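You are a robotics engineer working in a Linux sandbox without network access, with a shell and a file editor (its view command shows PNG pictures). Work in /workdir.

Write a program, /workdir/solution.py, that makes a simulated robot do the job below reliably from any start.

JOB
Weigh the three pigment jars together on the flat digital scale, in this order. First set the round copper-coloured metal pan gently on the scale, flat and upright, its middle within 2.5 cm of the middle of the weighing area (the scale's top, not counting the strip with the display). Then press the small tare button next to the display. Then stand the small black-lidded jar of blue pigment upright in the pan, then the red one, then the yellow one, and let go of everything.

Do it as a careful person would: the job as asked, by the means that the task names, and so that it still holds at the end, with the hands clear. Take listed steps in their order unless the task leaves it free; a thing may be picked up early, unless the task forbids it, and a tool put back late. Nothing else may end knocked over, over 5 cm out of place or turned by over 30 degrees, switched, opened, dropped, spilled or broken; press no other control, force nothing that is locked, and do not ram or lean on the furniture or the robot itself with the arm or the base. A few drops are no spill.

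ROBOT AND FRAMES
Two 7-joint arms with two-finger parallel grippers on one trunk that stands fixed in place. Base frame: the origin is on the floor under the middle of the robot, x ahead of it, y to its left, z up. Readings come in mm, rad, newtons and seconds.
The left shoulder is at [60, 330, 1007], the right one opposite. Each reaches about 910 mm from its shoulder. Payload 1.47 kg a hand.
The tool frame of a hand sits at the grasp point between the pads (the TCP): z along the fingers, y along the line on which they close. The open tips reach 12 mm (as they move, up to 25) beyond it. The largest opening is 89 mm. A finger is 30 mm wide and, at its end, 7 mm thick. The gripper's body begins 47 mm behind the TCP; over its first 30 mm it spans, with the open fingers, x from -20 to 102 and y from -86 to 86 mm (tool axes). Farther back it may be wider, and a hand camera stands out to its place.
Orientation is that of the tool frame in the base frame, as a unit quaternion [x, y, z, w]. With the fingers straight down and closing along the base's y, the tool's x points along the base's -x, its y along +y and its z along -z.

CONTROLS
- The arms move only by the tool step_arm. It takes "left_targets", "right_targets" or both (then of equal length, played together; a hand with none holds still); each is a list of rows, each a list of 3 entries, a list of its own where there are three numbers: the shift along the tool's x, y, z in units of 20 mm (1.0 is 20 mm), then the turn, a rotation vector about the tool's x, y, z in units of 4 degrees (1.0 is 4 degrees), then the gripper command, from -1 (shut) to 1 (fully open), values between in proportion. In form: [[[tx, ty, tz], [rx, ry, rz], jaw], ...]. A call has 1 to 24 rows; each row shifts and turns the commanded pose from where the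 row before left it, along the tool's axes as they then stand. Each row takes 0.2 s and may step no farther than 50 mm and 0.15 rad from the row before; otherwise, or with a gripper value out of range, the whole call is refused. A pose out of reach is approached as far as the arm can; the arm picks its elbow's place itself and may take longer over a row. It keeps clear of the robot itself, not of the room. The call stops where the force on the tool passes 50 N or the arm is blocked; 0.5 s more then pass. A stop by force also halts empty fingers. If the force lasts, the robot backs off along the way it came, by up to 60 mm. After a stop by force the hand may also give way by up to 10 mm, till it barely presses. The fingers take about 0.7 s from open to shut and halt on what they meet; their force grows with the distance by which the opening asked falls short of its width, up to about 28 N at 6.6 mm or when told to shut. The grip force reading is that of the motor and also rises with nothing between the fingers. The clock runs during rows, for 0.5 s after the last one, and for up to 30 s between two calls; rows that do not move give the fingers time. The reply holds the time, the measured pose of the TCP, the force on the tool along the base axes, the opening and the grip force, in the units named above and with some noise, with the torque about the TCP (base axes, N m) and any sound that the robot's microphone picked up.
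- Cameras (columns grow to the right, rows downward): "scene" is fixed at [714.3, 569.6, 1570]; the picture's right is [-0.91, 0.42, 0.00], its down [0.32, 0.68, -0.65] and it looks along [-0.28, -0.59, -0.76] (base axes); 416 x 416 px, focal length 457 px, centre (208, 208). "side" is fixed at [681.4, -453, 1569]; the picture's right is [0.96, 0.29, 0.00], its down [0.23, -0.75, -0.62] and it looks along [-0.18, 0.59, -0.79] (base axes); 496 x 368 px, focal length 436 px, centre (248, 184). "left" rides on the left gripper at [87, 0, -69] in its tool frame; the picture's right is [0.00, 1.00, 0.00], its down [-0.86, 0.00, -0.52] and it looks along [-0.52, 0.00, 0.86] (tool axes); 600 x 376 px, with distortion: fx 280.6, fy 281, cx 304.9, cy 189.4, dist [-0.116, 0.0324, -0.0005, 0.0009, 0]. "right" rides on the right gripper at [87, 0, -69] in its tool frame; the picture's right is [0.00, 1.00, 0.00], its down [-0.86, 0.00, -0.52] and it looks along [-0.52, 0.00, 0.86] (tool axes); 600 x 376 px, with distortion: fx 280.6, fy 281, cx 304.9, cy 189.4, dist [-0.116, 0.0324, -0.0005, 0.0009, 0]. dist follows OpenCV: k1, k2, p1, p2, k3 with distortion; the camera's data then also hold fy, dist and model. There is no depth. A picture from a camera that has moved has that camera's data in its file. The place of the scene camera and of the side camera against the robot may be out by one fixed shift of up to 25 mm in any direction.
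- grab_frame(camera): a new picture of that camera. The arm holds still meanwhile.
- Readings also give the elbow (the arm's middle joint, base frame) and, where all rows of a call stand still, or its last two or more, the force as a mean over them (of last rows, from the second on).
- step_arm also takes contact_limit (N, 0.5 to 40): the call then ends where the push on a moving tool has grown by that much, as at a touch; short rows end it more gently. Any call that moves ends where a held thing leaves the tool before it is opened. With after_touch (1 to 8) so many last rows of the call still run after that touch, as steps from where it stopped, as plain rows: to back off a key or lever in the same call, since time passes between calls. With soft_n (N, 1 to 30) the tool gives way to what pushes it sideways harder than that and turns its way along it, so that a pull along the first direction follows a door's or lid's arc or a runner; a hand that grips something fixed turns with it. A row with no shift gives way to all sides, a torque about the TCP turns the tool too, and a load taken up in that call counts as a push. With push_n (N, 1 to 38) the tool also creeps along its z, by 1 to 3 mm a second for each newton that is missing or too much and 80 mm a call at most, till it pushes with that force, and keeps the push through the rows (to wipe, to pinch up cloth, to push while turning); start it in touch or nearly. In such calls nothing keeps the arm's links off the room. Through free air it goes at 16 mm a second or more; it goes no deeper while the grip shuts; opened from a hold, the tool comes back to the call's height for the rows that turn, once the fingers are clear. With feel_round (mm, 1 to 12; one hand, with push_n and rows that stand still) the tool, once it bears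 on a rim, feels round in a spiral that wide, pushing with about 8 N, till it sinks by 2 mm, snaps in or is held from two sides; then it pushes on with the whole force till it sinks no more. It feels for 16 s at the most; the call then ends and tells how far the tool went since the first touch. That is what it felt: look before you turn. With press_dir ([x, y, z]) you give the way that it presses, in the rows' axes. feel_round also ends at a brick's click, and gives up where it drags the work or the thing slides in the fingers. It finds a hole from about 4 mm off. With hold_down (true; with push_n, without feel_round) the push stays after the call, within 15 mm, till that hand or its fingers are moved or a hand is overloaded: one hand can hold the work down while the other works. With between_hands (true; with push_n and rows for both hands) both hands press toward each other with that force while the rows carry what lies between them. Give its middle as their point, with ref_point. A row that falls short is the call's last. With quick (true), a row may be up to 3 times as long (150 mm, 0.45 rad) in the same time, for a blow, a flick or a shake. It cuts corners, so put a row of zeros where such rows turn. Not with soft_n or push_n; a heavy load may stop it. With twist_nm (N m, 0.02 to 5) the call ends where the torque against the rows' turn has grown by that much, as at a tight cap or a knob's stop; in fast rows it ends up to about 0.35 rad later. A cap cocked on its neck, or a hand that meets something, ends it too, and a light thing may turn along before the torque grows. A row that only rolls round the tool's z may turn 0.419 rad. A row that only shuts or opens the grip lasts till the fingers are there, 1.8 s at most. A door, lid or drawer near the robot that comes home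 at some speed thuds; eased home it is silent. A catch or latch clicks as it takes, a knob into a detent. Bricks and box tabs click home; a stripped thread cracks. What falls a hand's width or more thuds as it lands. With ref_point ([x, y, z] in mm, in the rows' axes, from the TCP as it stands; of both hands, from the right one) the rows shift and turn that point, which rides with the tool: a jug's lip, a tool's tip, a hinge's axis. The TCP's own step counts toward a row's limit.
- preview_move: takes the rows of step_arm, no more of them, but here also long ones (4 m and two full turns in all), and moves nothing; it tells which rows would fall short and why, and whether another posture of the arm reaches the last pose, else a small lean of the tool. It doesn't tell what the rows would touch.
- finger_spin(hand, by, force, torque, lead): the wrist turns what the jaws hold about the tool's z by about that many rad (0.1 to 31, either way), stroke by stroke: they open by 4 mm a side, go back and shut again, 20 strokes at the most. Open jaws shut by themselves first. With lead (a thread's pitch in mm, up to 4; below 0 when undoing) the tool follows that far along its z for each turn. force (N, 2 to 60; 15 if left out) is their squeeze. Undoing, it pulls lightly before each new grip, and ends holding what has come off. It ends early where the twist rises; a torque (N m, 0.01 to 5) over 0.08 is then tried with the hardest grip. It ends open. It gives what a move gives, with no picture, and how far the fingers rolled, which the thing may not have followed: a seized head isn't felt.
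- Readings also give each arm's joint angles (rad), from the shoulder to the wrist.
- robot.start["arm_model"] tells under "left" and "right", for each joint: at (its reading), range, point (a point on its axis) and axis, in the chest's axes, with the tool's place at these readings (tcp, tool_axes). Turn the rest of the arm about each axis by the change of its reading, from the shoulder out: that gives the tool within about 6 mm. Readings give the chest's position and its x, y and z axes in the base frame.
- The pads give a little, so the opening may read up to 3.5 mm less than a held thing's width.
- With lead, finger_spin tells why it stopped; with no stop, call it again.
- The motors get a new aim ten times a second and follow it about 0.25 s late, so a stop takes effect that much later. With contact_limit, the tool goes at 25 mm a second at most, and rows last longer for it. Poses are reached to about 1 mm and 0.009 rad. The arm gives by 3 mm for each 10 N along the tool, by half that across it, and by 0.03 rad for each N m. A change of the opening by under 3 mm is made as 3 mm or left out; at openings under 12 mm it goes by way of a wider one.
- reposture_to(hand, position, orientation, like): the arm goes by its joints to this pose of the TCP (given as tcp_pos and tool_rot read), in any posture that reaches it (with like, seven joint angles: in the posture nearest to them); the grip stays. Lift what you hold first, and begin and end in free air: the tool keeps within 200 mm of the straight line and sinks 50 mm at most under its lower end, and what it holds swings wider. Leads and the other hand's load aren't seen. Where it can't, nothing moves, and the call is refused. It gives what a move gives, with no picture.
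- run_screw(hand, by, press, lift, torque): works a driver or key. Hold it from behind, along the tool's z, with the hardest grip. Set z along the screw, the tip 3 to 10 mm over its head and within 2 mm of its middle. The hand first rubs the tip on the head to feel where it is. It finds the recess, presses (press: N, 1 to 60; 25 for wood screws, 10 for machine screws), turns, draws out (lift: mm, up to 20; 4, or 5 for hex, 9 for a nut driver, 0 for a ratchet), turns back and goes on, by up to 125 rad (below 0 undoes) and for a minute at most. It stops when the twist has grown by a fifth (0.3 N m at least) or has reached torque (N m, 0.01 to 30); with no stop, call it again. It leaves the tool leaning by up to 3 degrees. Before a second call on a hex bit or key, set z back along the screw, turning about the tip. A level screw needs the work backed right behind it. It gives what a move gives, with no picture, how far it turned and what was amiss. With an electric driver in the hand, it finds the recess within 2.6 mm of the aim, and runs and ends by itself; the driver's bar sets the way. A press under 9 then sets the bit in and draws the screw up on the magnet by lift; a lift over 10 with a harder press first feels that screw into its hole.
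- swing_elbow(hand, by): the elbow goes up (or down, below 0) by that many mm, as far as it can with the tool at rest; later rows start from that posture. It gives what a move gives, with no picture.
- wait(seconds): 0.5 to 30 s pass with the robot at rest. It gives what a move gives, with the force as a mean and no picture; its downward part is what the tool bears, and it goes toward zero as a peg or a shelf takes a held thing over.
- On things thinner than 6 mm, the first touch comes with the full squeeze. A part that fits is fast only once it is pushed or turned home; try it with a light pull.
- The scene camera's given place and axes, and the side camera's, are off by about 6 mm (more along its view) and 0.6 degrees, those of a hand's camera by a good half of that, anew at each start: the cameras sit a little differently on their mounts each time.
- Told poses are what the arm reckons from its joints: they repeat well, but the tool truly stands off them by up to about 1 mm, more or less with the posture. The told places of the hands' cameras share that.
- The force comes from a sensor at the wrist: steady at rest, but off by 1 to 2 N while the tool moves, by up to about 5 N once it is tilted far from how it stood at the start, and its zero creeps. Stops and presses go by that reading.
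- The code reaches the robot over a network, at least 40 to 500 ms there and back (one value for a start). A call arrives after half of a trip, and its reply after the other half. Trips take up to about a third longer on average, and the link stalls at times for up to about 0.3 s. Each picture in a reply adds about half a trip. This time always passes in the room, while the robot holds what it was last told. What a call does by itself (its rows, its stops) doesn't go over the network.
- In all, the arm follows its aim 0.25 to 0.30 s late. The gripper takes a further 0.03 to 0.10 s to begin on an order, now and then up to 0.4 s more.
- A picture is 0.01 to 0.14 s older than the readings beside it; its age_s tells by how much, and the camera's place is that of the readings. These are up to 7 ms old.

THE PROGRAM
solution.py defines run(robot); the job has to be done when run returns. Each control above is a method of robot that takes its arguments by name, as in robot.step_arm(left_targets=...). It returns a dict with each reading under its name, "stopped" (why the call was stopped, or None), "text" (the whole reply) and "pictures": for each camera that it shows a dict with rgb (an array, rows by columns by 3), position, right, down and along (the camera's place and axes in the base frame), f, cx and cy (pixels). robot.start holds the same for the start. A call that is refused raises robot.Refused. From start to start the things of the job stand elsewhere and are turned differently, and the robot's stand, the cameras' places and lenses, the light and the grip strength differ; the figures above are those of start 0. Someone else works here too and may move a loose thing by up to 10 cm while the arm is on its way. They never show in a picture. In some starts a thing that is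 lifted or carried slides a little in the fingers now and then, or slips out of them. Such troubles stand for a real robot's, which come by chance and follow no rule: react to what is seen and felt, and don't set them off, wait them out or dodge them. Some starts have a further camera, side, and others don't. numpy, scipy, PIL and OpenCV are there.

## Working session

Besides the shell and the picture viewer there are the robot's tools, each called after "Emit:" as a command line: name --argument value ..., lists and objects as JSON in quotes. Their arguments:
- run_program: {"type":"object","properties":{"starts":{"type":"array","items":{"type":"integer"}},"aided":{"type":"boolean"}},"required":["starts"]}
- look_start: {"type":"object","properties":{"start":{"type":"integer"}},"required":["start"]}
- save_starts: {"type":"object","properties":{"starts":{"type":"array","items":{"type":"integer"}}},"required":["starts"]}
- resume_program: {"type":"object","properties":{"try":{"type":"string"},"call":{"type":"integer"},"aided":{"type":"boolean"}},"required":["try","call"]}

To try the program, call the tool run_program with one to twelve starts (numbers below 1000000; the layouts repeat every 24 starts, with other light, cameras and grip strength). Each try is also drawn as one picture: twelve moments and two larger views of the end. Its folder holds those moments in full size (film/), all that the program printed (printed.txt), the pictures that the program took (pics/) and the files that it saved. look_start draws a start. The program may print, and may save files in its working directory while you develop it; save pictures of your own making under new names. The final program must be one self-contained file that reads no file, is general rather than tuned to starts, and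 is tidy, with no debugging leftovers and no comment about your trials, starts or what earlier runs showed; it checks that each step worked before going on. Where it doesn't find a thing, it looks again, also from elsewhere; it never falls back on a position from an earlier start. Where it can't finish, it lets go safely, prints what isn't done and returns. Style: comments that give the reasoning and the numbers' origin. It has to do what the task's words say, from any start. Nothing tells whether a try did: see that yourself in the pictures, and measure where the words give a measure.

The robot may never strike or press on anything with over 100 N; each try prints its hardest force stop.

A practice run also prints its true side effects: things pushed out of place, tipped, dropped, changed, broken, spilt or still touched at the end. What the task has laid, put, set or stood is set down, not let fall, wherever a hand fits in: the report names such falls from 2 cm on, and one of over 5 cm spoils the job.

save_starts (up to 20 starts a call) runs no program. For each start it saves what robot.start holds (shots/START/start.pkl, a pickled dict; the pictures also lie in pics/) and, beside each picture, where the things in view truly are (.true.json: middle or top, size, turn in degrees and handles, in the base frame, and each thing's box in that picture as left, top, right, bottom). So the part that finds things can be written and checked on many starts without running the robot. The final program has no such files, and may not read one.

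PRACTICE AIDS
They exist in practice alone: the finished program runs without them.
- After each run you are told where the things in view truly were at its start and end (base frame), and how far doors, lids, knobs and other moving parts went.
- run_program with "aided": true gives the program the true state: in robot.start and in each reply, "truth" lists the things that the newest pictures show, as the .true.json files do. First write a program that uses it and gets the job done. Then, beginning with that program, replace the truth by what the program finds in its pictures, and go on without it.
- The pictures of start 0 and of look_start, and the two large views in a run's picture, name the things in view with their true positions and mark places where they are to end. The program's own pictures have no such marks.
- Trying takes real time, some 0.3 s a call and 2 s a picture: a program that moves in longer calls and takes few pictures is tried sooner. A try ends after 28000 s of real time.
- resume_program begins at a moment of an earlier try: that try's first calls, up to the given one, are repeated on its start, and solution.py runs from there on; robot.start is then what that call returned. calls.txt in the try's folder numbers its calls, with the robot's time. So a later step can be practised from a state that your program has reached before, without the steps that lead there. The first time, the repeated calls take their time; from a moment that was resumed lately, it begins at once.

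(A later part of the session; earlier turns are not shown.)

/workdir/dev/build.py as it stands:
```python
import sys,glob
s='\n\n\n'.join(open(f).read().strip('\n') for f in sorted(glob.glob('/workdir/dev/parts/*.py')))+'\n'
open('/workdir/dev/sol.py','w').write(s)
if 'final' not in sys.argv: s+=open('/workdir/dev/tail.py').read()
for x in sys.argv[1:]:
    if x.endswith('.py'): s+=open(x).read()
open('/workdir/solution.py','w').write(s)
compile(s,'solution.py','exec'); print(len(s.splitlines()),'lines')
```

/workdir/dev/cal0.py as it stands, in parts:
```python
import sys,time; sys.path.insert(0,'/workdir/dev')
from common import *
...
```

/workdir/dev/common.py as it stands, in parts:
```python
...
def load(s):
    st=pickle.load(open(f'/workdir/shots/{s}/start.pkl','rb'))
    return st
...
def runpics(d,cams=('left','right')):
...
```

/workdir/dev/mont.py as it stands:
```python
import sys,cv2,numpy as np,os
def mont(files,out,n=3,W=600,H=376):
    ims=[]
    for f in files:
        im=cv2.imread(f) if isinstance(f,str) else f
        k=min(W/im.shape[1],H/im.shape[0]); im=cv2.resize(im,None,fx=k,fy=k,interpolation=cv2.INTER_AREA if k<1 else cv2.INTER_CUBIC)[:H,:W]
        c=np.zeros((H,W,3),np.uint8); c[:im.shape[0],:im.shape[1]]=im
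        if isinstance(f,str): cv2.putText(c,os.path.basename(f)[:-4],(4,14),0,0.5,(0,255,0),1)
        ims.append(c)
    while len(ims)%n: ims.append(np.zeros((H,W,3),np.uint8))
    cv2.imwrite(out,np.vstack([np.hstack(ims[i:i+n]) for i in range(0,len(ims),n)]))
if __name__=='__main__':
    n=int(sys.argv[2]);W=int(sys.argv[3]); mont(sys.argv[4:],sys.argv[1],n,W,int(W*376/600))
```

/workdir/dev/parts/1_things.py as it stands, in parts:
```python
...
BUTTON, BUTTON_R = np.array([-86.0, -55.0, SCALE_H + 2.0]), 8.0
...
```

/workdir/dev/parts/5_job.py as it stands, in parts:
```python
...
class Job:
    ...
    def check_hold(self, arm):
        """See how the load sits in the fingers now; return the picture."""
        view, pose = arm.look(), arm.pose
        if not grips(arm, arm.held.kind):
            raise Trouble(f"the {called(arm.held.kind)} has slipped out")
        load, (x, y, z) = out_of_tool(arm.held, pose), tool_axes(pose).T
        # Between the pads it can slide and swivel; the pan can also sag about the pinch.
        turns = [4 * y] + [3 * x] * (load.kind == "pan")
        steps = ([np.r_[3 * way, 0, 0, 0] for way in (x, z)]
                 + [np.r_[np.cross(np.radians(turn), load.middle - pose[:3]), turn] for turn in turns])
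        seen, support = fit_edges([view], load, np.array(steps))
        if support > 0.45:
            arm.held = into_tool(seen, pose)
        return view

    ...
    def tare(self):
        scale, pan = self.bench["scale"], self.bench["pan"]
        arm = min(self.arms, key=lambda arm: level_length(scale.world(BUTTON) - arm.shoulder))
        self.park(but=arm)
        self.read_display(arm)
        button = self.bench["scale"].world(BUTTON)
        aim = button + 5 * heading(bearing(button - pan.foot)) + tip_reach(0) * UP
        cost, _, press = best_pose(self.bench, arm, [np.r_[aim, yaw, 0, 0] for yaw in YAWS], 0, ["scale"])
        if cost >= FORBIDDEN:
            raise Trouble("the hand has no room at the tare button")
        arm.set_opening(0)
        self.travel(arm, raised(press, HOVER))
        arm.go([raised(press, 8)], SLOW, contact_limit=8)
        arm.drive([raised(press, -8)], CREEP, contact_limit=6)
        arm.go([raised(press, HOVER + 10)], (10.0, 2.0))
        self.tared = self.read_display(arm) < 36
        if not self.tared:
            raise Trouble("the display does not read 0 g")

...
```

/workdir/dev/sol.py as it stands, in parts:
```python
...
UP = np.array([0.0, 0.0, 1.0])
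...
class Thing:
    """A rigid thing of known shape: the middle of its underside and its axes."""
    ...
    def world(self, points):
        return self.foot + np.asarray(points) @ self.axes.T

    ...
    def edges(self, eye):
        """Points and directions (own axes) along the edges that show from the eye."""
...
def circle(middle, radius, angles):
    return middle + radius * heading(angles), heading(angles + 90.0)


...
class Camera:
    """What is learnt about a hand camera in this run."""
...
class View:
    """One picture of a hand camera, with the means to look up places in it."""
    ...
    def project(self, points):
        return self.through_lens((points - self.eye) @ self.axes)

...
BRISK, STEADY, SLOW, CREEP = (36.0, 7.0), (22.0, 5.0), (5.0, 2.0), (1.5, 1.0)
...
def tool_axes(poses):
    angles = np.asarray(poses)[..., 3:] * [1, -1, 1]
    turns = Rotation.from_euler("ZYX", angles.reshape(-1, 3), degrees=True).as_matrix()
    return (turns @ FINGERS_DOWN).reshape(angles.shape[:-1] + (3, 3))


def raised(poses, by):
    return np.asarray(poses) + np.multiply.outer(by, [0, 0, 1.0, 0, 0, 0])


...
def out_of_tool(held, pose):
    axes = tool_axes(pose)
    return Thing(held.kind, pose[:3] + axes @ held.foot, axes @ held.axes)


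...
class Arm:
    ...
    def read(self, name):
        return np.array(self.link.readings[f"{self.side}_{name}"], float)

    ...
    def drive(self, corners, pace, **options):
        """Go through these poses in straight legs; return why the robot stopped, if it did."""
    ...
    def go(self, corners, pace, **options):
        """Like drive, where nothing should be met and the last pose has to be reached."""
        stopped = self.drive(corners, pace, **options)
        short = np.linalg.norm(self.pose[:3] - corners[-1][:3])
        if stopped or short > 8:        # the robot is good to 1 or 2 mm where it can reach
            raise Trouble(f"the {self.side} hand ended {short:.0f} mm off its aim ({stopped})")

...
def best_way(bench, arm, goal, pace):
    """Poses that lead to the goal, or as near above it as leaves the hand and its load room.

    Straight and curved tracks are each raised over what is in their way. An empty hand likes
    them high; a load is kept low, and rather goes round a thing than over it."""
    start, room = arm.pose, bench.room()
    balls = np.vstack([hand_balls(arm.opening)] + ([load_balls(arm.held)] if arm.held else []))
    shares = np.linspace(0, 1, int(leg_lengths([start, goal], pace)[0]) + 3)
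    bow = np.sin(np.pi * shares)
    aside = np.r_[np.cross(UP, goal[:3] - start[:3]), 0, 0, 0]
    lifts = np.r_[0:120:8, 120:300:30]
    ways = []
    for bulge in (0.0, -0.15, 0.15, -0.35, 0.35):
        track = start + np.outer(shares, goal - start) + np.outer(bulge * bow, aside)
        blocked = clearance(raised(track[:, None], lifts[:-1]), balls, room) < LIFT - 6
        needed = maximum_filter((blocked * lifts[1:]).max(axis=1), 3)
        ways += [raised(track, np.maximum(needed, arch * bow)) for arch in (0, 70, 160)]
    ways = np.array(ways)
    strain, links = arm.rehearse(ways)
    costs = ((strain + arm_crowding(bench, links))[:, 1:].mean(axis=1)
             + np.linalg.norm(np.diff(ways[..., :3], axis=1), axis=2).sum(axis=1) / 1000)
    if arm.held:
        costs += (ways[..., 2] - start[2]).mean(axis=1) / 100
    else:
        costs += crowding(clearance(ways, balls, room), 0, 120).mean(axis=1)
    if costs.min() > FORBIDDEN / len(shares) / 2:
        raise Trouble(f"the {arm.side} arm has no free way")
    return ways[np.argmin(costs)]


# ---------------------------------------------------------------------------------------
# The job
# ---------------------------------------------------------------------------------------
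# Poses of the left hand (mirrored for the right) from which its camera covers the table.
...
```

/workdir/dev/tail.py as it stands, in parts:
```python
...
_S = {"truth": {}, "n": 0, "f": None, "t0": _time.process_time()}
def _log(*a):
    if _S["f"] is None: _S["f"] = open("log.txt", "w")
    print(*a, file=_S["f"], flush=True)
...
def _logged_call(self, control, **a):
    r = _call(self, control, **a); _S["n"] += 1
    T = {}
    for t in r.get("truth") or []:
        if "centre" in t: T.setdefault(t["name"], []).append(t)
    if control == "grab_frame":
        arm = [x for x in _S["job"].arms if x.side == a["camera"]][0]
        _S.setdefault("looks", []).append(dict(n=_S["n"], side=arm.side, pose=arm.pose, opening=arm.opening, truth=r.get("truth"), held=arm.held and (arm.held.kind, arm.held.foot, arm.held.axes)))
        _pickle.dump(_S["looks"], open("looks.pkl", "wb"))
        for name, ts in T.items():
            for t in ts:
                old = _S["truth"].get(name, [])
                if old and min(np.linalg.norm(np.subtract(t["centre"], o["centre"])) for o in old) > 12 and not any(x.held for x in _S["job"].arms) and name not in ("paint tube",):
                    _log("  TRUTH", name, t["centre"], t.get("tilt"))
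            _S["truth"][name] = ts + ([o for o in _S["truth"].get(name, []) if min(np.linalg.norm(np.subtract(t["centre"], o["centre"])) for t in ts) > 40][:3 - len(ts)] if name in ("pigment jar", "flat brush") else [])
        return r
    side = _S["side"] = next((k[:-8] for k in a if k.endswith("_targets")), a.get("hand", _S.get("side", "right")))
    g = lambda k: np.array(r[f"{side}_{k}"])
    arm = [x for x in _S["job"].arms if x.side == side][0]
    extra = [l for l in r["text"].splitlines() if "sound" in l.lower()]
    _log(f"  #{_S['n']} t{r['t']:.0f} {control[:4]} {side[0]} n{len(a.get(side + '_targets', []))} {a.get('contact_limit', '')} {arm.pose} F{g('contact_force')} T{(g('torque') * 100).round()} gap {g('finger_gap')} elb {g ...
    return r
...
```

```bash
cd /workdir; sed -n '29,400p' runs/008_start0/log.txt | sed -e 's/stopped in row/STOP/; s/(.*hand): the force on the tool changed.*/touch/; s/  */ /g; s/ elb.*q6 [0-9.]*//' | grep -v "^ #[0-9]* t[0-9]* step . n[0-9]* \[.*gap 88" | cut -c1-170
```

```text
 #30 t71 wait r n0 [ 432.8 -200.2 821. -0.1 0.1 8.1] F[ 0.1 0.3 -0.2] T[-5. 2. 1.] gap 40.0 
 #31 t72 step r n2 [ 432.9 -200.6 820.8 -0.1 0.1 6.3] F[-0.5 -1.1 0.3] T[-88. -8. -2.] gap 6.5 
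 #32 t75 step r n6 [ 432. -201.1 842.6 -0.1 0.1 7.7] F[ 0.2 0.3 -8.9] T[-82. -1. -1.] gap 6.5 
 #33 t76 wait r n0 [ 433.3 -200.6 843.5 -0.1 0.2 7.7] F[ 0.1 0.4 -8.9] T[-83. -2. 0.] gap 6.5 
 FIT pan n4 #34 sup 0.94 at [ 433. -113. 805.5] shift [-0.7 0.4 1. ] lean 3.2 err [2.1 1.6 0.5] tilt 2
 #35 t81 step r n15 [ 689.6 -152.9 861.1 -19.6 -1.9 5.1] F[-0.1 0.4 -9. ] T[-81. 22. -1.] gap 6.5 
 FIT pan n4 #36 sup 0.94 at [716. -71.7 820.4] shift [-0.3 -0.2 1. ] lean 0.7 err [2.3 0.3 0.3] tilt 2
 #37 t83 step r n2 [ 691.3 -153. 861.5 -20.1 -1.2 5.3] F[ 0. 0.3 -8.7] T[-79. 21. -1.] gap 6.5 
 #38 t85 step r n4 12.0 [ 690.1 -153.3 848. -20.1 -1.2 5.3] F[ 0.3 0.3 -9.3] T[-78. 28. 1.] gap 6.5 
 #39 t88 step r n16 12.0 [ 691.1 -152.9 839.4 -20. -0.8 5.8] F[ 0.3 0.6 -5.4] T[-74. 4. 1.] gap 6.0 STOP 12 touch
 #40 t91 step r n2 [ 690.3 -152.2 838.2 -20. -1.3 5.4] F[ 0.1 0.5 -0.1] T[-9. -1. 0.] gap 40.0 
 #41 t93 step r n8 [ 690.5 -153.3 902.6 -20. -1.3 5.4] F[ 0.3 0.4 -0.1] T[-6. 5. 0.] gap 40.0 
 TRUTH warmer pan [718.0, -72.0, 828.0] 0
 FIT pan n2 #42 sup 0.91 at [717.4 -71.5 797.8] shift [-0.6 0.6 0. ] lean 0.0 err [-0.6 0.5 -0.2] tilt 0
 FIT pan n2 #45 sup 0.91 at [717.9 -72.5 797.8] shift [ 0.5 -1. 0. ] lean 0.0 err [-0.1 -0.5 -0.2] tilt 0
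 FIT scale n2 #45 sup 0.78 at [700.1 -71.9 779.8] shift [0.1 0.3 0. ] lean 0.0 err [ 0.1 0.1 -0.2] tilt 0
 TEXT 48.5
 #46 t101 step r n2 [534.4 -72.9 958. 0. 35. 0.4] F[ 0.3 0.5 -0.2] T[-7. 1. -3.] gap 0.0 
 #47 t104 step r n10 [ 610.1 -128.6 889.5 30. 0.2 -0.1] F[0.2 0.5 0.1] T[-7. 2. 0.] gap 0.0 
 #48 t107 step r n13 8 [ 608.3 -129.7 833.4 29.9 -0.2 -0.2] F[0.3 0.1 0.1] T[-3. 4. 1.] gap 0.0 
 #49 t110 step r n13 6 [ 609. -129.3 824. 29.9 -0.1 -0.2] F[-1. -0.2 2.8] T[-3. 0. 0.] gap 0.0 STOP 12 touch
 #50 t113 step r n9 [ 611.2 -130.2 898.8 29.9 0.1 0.6] F[ 0.3 0.2 -0.1] T[-3. 2. 0.] gap 0.0 
 FIT pan n2 #53 sup 0.92 at [718. -72.3 797.8] shift [0.1 0.2 0. ] lean 0.0 err [-0. -0.3 -0.2] tilt 0
 FIT scale n2 #53 sup 0.82 at [700.1 -71.8 779.8] shift [-0. 0. 0.] lean 0.0 err [ 0.1 0.2 -0.2] tilt 0
 TEXT 28.0
 MOVE blue cost 1.40 left grasp [704. 207.6 829.8 -90. 20. 0. ] spot [686. -46.7 803.8]
 FIT blue n2 #58 sup 0.92 at [703.3 205.9 779.8] shift [-0.7 -1.7 0. ] lean 0.0 err [-0.7 -1.1 -0.2] tilt 0
 #59 t136 step l n15 8 [703.3 205.9 829.2 -90.1 20. 0.1] F[ 0.1 -0.3 0.1] T[5. 2. 0.] gap 88.8 
 FIT blue n2 #60 sup 0.80 at [703.2 205.7 779.8] shift [-0.1 -0.2 0. ] lean 0.0 err [-0.8 -1.3 -0.2] tilt 0
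 #61 t138 wait l n0 [703.3 205.9 829.4 -90.1 20. 0.1] F[ 0.2 -0.3 0.1] T[ 5. 3. -1.] gap 88.8 
 #62 t140 step l n2 [703.3 206. 829.5 -90.1 20. 0.1] F[ 0.6 -0.2 0.2] T[ 7. 2. -2.] gap 54.8 
 #63 t142 step l n6 [703.5 205.4 851.3 -90. 20. -0.1] F[ 0.3 -0.1 -1.7] T[ 2. 4. -2.] gap 54.8 
 #64 t143 wait l n0 [703.5 205.3 851.2 -90. 20. -0.1] F[ 0.1 0.1 -1.8] T[ 0. 2. -1.] gap 54.8 
 FIT blue n3 #65 sup 0.77 at [703.2 212.3 801.8] shift [0. 2.6 0.1] lean 7.4 err [-0.7 0.6 -0.5] tilt 0
 #66 t148 step l n16 [686.4 -47.1 931.5 -40.1 27.6 0.1] F[ 0.3 -0.1 -1.4] T[ 3. 6. -1.] gap 54.8 
 FIT blue n3 #67 sup 0.00 at [686.1 -47. 885. ] shift [ 1.8 -1.5 3.3] lean 3.6 err [ 0.8 -1.4 2.9] tilt 8
 FIT pan n2 #67 sup 0.99 at [716.5 -72.1 797.8] shift [-1.4 0.2 0. ] lean 0.0 err [-1.5 -0.1 -0.2] tilt 0
 #68 t150 step l n2 [685.5 -46.3 931.9 -39.6 27.1 0.1] F[ 0.1 0. -1.6] T[1. 3. 0.] gap 54.8 
 #69 t154 step l n15 4.0 [684.7 -47.5 864. -40. 27.6 0.1] F[ 0.1 -0.2 -1.4] T[4. 4. 1.] gap 54.8 
 #70 t156 step l n16 4.0 [685. -47.9 856.6 -40. 27.5 0.2] F[0.1 0. 0.3] T[ 3. 12. -1.] gap 54.8 STOP 9 touch
 #71 t158 step l n2 [685. -47.9 856.6 -40. 27.4 0. ] F[ 0.3 -0.2 0.2] T[3. 5. 0.] gap 70.0 
 #72 t160 step l n8 [684.8 -48. 921.4 -40. 27.5 0.2] F[ 0. -0.1 0.5] T[3. 2. 0.] gap 70.0 
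 TRUTH pigment jar [686.0, -49.0, 840.0] 0
 FIT blue n2 #73 sup 0.83 at [686. -50.3 803.8] shift [ 1.5 -3.8 0. ] lean 0.0 err [-0. -1.3 -0.2] tilt 0
 MOVE red cost 1.05 right grasp [421.2 66.3 829.8 -10. 20. 0. ] spot [753.9 -55.1 803.8]
 #74 t167 step l n24 [ 445.4 443.8 1150.7 64.1 11.1 -0. ] F[ 0.3 -0.1 0.3] T[2. 4. 1.] gap 70.0 
 #75 t168 step l n2 [ 430.5 469.7 1150.8 69.8 10. 0.1] F[ 0.3 -0.3 0.2] T[4. 4. 1.] gap 70.0 
 FIT red n2 #79 sup 0.90 at [421.9 65.7 779.8] shift [ 0.7 -0.6 0. ] lean 0.0 err [ 0.9 -0.3 -0.2] tilt 0
 #80 t181 step r n15 8 [422.6 65.3 830.1 -10. 20.2 0. ] F[ 0.2 0.4 -0.1] T[-10. 1. 0.] gap 88.8 
 FIT red n2 #81 sup 0.76 at [421.8 65.4 779.8] shift [-0.1 -0.3 0. ] lean 0.0 err [ 0.8 -0.6 -0.2] tilt 0
 #82 t183 wait r n0 [422.5 65.2 829.9 -10. 20.2 0. ] F[0.1 0.6 0. ] T[-12. 0. -1.] gap 88.8 
 #83 t185 step r n2 [422.7 65.2 830.2 -9.8 20. -0.4] F[ 0.1 0.6 -0.1] T[-7. -4. -2.] gap 55.6 
 #84 t187 step r n6 [422.5 65.3 851.3 -9.8 20. -0.4] F[ 0.2 0.4 -1.9] T[-9. 0. 0.] gap 55.6 
 #85 t188 wait r n0 [422.5 65.2 851.2 -9.8 20. -0.4] F[ 0.2 0.3 -1.9] T[-8. 0. 0.] gap 55.6 
 FIT red n3 #86 sup 0.74 at [419.9 65.6 792.1] shift [-0.6 0. -8.7] lean 1.9 err [ 0. 0.4 -8.9] tilt 0
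 #87 t194 step r n24 [723.7 -26.4 952.5 16.6 21.7 -0.3] F[ 0.2 0.5 -1.7] T[-11. 3. -2.] gap 55.6 
 #88 t196 step r n3 [753.9 -54.4 957.8 20. 21.8 -0.3] F[ 0.3 0.4 -1.7] T[-9. 2. -1.] gap 55.6 
 FIT red n3 #89 sup 0.77 at [753.5 -54.5 898.8] shift [0.3 0.1 0.2] lean 0.0 err [ 0.5 0.4 -9.2] tilt 2
 FIT pan n2 #89 sup 0.63 at [718.1 -72.6 797.8] shift [ 1.6 -0.5 0. ] lean 0.0 err [ 0.1 -0.6 -0.2] tilt 0
 #90 t198 step r n2 [756.5 -55.1 958.2 20. 21.8 -0.3] F[ 0.3 0.7 -1.7] T[-14. 2. -2.] gap 55.6 
 #91 t203 step r n19 4.0 [756.3 -55.5 872.4 20. 21.8 -0.3] F[ 0.4 0.2 -1.8] T[-6. 4. 1.] gap 55.6 
 #92 t207 step r n16 4.0 [755.4 -55.8 854.8 20. 21.7 -0.3] F[ 0.3 0.2 -1. ] T[-8. 6. -1.] gap 55.6 STOP 16 touch
 #93 t208 step r n2 [755.5 -55.7 854.7 20. 21.7 -0.3] F[0.3 0.3 0.1] T[-9. 3. 0.] gap 69.6 
 #94 t211 step r n8 [755.1 -55.7 919.7 20. 21.7 -0.3] F[ 0.2 0.2 -0.1] T[-6. -2. -1.] gap 69.6 
 TRUTH pigment jar [755.0, -57.0, 840.0] 0
 FIT red n2 #95 sup 0.87 at [756. -56.3 803.8] shift [ 0.6 -0.8 0. ] lean 0.0 err [ 1. 0.7 -0.2] tilt 0
 MOVE yellow cost 1000.00 None grasp None spot None
 MOVE yellow cost 1.00 left grasp [547.6 306.2 829.8 -50. 0. 0. ] spot [324. 26. 779.8]
 #96 t218 step r n24 [ 430.2 -470.8 1149.6 -70. 10. 0.1] F[-0.3 0.5 0. ] T[-12. -6. 0.] gap 69.6 
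 FIT yellow n2 #99 sup 0.86 at [546.7 305.3 779.8] shift [-0.9 -0.9 0. ] lean 0.0 err [-1.3 -0.7 -0.2] tilt 0
 #100 t229 step l n15 8 [547.1 306.5 830.8 -50.1 0. -0.1] F[0.2 0.1 0.3] T[-1. 2. 0.] gap 88.8 
 FIT yellow n2 #101 sup 0.76 at [547.6 304. 779.8] shift [ 0.9 -1.4 0. ] lean 0.0 err [-0.4 -2. -0.2] tilt 0
 #102 t231 wait l n0 [547.1 306.6 830.9 -49.9 0. -0.1] F[ 0.2 -0.1 0.3] T[1. 3. 0.] gap 88.8 
 #103 t233 step l n2 [547.3 306.5 831. -49.9 0. -0.1] F[-0.1 0.3 3.1] T[-7. -1. -1.] gap 55.6 
 #104 t235 step l n6 [546.6 306.7 852.6 -49.9 0.1 0. ] F[ 0.3 -0.1 -1.9] T[2. 4. 0.] gap 55.6 
 #105 t236 wait l n0 [546.5 306.6 852.5 -49.9 0. -0.1] F[ 0.3 -0.1 -1.9] T[2. 4. 0.] gap 55.6 
 FIT yellow n3 #106 sup 0.81 at [545.5 305.6 800.6] shift [-2. 2.4 -0.6] lean 1.8 err [-2.2 0.5 -1.4] tilt 0
 #107 t243 step l n24 [425.6 36.4 852. -33.8 -1.8 0.2] F[ 0.2 -0.4 -1.7] T[6. 3. 0.] gap 55.6 
 #108 t245 step l n8 [325.4 27.4 852.8 -30.5 -1.4 0.1] F[ 0.3 -0.1 -1.7] T[ 2. 4. -1.] gap 55.6 
 FIT yellow n3 #109 sup 0.53 at [323.5 27.1 801.9] shift [ 0.2 -0.1 0.9] lean 0.6 err [-2.3 -0.2 -1.2] tilt 1
 #110 t247 step l n2 [325.4 26.3 853.4 -29.5 -0.9 -0.3] F[ 0.1 -0.2 -1.8] T[ 3. 1. -1.] gap 55.6 
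 #111 t249 step l n4 4.0 [325.7 27. 840.3 -30. -0.9 -0.3] F[ 0.1 0. -1.4] T[0. 2. 0.] gap 55.6 
 #112 t252 step l n16 4.0 [325.5 26.6 831.3 -30. -0.8 0.2] F[ 0.3 0.1 -1.7] T[-2. 5. 0.] gap 55.6 STOP 10 touch
 TRUTH pigment jar [326.0, 26.0, 816.0] 0
 FIT yellow n2 #115 sup 0.93 at [324.6 25.7 779.8] shift [ 0.6 -0.3 0. ] lean 0.0 err [-1.4 -0.3 -0.2] tilt 0
 MOVE yellow cost 0.95 right grasp [324.6 25.7 829.8 100. 10. 0. ] spot [ 714. -113.3 803.8]
 FIT yellow n2 #120 sup 0.86 at [326.7 27.7 779.8] shift [2.1 2.1 0. ] lean 0.0 err [ 0.7 1.7 -0.2] tilt 0
 #121 t275 step r n15 8 [326.8 27.3 829.7 100.1 9.9 0.1] F[0.1 0.3 0.2] T[-7. -2. 2.] gap 88.8 
 FIT yellow n2 #122 sup 0.78 at [326.7 28.2 779.8] shift [0.1 0.4 0. ] lean 0.0 err [ 0.7 2.2 -0.2] tilt 0
 #123 t277 wait r n0 [326.9 27.3 829.9 100.1 9.9 0.1] F[0. 0.3 0.3] T[-8. -5. 2.] gap 88.8 
 #124 t279 step r n2 [326.8 27.3 829.9 100.1 9.9 0.1] F[0. 0.6 0.4] T[ -6. -13. 2.] gap 54.4 
 #125 t281 step r n6 [327.3 27.7 852. 100.1 9.9 0.1] F[ 0.1 0.4 -1.6] T[-8. -2. 1.] gap 54.4 
 #126 t283 wait r n0 [327.2 27.6 851.8 100.1 9.9 0.1] F[ 0.2 0.4 -1.7] T[-8. -1. 2.] gap 54.4 
 FIT yellow n3 #127 sup 0.70 at [327.2 28. 800.8] shift [ 0.3 -1.4 -0.9] lean 1.6 err [-0.6 0. -1.2] tilt 0
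 #128 t289 step r n24 [ 635. -119. 931.9 83.3 8.6 0.2] F[ 0. 0.4 -1.7] T[-7. -3. 1.] gap 54.4 
 #129 t292 step r n8 [ 714.3 -111.9 948.5 80. 8.3 0.2] F[-0.1 0.5 -1.8] T[-11. -5. 1.] gap 54.4 
 FIT yellow n3 #130 sup 0.85 at [ 714.1 -112.7 898.1] shift [0.1 0.3 0.6] lean 0.2 err [ 0.2 0.4 -0.9] tilt 2
 FIT pan n2 #130 sup 0.84 at [718.7 -72.2 797.8] shift [0.6 0.3 0. ] lean 0.0 err [ 0.7 -0.2 -0.2] tilt 0
 #131 t294 step r n2 [ 714.2 -111.9 948.9 80.1 8.3 0.2] F[-0.1 0.6 -1.7] T[-12. -5. 1.] gap 54.4 
 #132 t298 step r n18 4.0 [ 714.9 -112.4 864.6 80.1 8.6 0.1] F[-0.2 0.3 -1.6] T[-7. -6. 1.] gap 54.4 
 #133 t301 step r n16 4.0 [ 714.8 -111.5 854.1 80.1 8.6 0.1] F[ 0. 0.6 -1.3] T[-9. -4. 2.] gap 54.4 STOP 11 touch
 #134 t303 step r n2 [ 714.7 -111.8 854.1 80. 8.7 -0.4] F[0. 0.3 0.3] T[-8. -3. 2.] gap 69.6 
 #135 t305 step r n8 [ 714.9 -111.4 919.6 80. 8.7 -0.4] F[0. 0.7 0. ] T[-13. -3. 1.] gap 69.6 
 TRUTH pigment jar [715.0, -113.0, 840.0] 0
 FIT yellow n2 #136 sup 0.78 at [ 716.9 -109.1 803.8] shift [2.3 3.9 0. ] lean 0.0 err [ 1.9 3.9 -0.2] tilt 0
 #137 t312 step r n24 [ 430.2 -469.8 1151.7 -70.1 9.7 -0.1] F[-0.2 0.4 0.2] T[-7. -6. 1.] gap 69.6 
cpu 9
```

View /workdir/runs/008_start0/film.png

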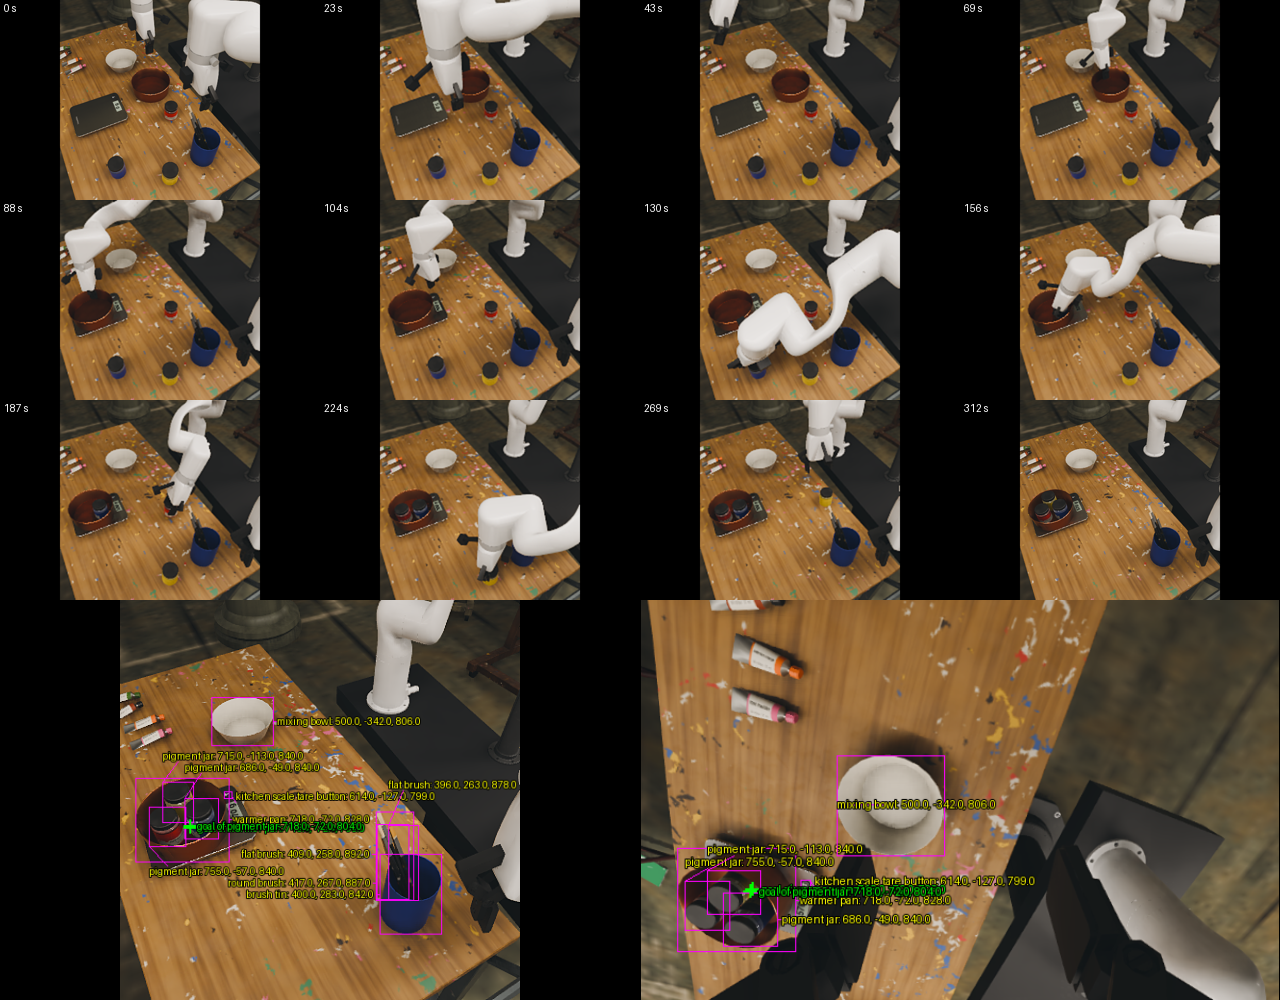

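```bash
cd /workdir/dev; cat > rec.py <<'E'
import sys,time,pickle,glob; sys.path.insert(0,'/workdir/dev')
from common import runpics,things
from mont import mont
from sol import *
np.set_printoptions(suppress=True,precision=1,linewidth=200)
def looks(d):
    L=pickle.load(open(d+'/looks.pkl','rb')); cal=pickle.load(open(d+'/cal.pkl','rb')); C={}
    for s in('left','right'):
        C[s]=Camera(); C[s].mount,C[s].gain=cal[s]
    P=[p for p in runpics(d) if not p['name'].startswith('000')]
    P.sort(key=lambda p:int(p['name'].split('_')[0]))
    assert len(P)==len(L),(len(P),len(L))
    for l,p in zip(L,P): l['pic']=p; l['cam']=C[l['side']]
    return {l['n']:l for l in L},cal['table']
def view(l): return View(l['pic'],l['cam'],l['opening'])
def true(l,name): return [t for t in l['truth'] or [] if t['name']==name and 'centre' in t]
def truejar(l,near):
    t=min(true(l,'pigment jar'),key=lambda t:np.linalg.norm(t['centre']-near)); return Thing('red',np.array(t['centre'])-36*UP),t
def draw(v,ths,k=1,gamma=.7):
    im=np.uint8(255*(v.rgb/255)**gamma)[...,::-1].copy(); im=cv2.resize(im,None,fx=k,fy=k,interpolation=cv2.INTER_CUBIC)
    for t,c in zip(ths,[(0,255,0),(255,0,255),(255,255,0),(0,255,255)]*5):
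        for p in v.project(t.world(t.edges(v.eye)[0])): cv2.circle(im,(int((p[0]+.5)*k),int((p[1]+.5)*k)),1,c,-1)
    return im
E
cat > t5.py <<'E'
from rec import *
L,z=looks('../runs/008_start0'); ims=[]
for n in (60,65,86,106,127,122):
    l=L[n]; v=view(l); j,t=truejar(l,l['pose'][:3]); ims.append(draw(v,[j],2)[230:752,340:880])
mont(ims,'a.png',3,540,522)
E
python3 t5.py
```

```text
(no output)
```

View /workdir/dev/a.png

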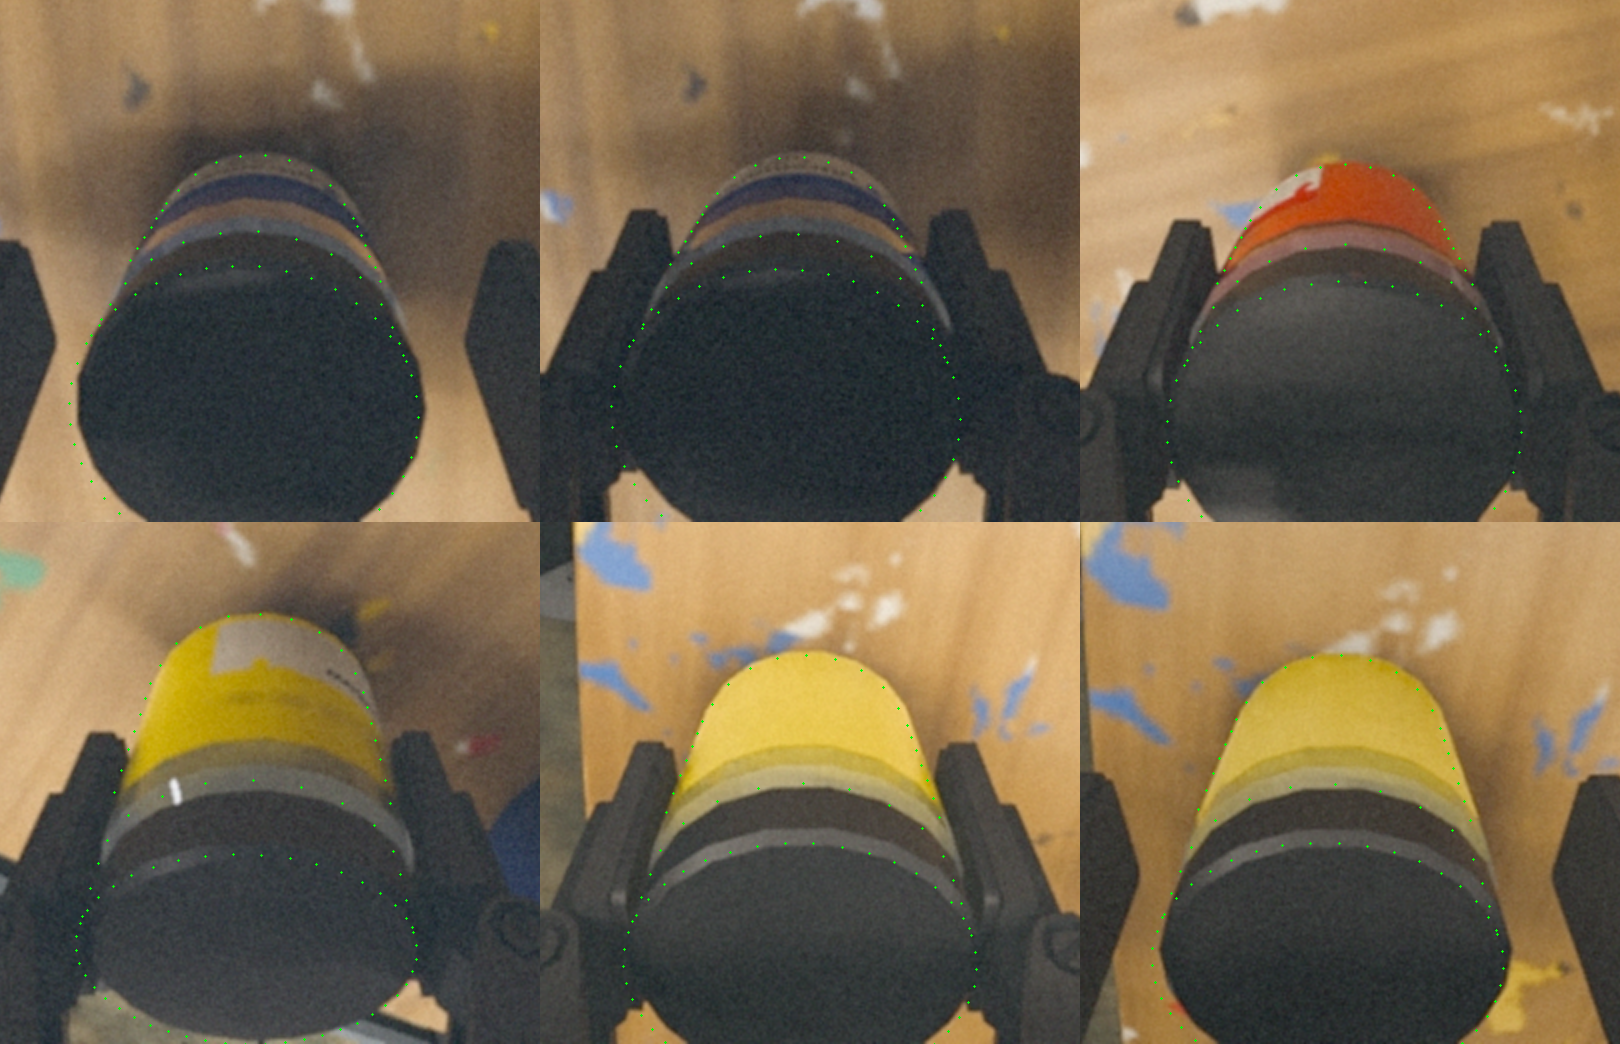

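```bash
cd /workdir/dev; python3 - <<'E'
p='tail.py'; s=open(p).read()
s=s.replace('''    extra = [l for l''','''    if arm.held:
        name = "warmer pan" if arm.held.kind == "pan" else "pigment jar"
        load = out_of_tool(arm.held, arm.pose)
        if T.get(name):
            t = min(T[name], key=lambda t: np.linalg.norm(t["centre"] - load.middle)); d = t["centre"] - load.middle
            key = (np.round(d @ tool_axes(arm.pose)), t["tilt"])
            old = _S.get("key", (np.zeros(3), 0))
            if np.abs(key[0] - old[0]).max() > 2 or abs(key[1] - old[1]) > 3: _log("  HELD off(tool)", *key); _S["key"] = key
    else: _S["key"] = (np.zeros(3), 0)
    for t in T.get("kitchen scale tare button", []):
        if a.get("contact_limit") and arm.opening < 2: _log("  BUTTON", t)
    extra = [l for l''')
open(p,'w').write(s)
p='parts/5_job.py'; s=open(p).read()
s=s.replace("        if support > 0.45:\n            arm.held","        if support > 0.45 and load.kind == 'pan':\n            arm.held")
s=s.replace("arm.drive([raised(press, -8)], CREEP, contact_limit=6)","arm.drive([raised(press, -8)], (0.8, 1), contact_limit=10)")
s=s.replace("arm.go([raised(press, 8)], SLOW","arm.go([raised(press, 6)], SLOW")
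open(p,'w').write(s)
E
cat > show.py <<'E'
import sys,re,glob
pat=sys.argv[2] if len(sys.argv)>2 else 'TROUBLE|HELD|MOVE|cpu|sound|Error'
for d in sorted(glob.glob('/workdir/runs/'+sys.argv[1])):
    print('==',d.split('/')[-1])
    for l in open(d+'/log.txt'):
        if re.search(pat,l):
            l=re.sub(r' +',' ',l.rstrip()); l=re.sub(r'stopped in row (\d+) \(\w+ hand\): the force on the tool changed.*',r'touch\1',l); l=re.sub(r' T\[.*?\]','',l)
            print(l[:int(sys.argv[3]) if len(sys.argv)>3 else 200])
E
python3 build.py
```

```text
1402 lines
```

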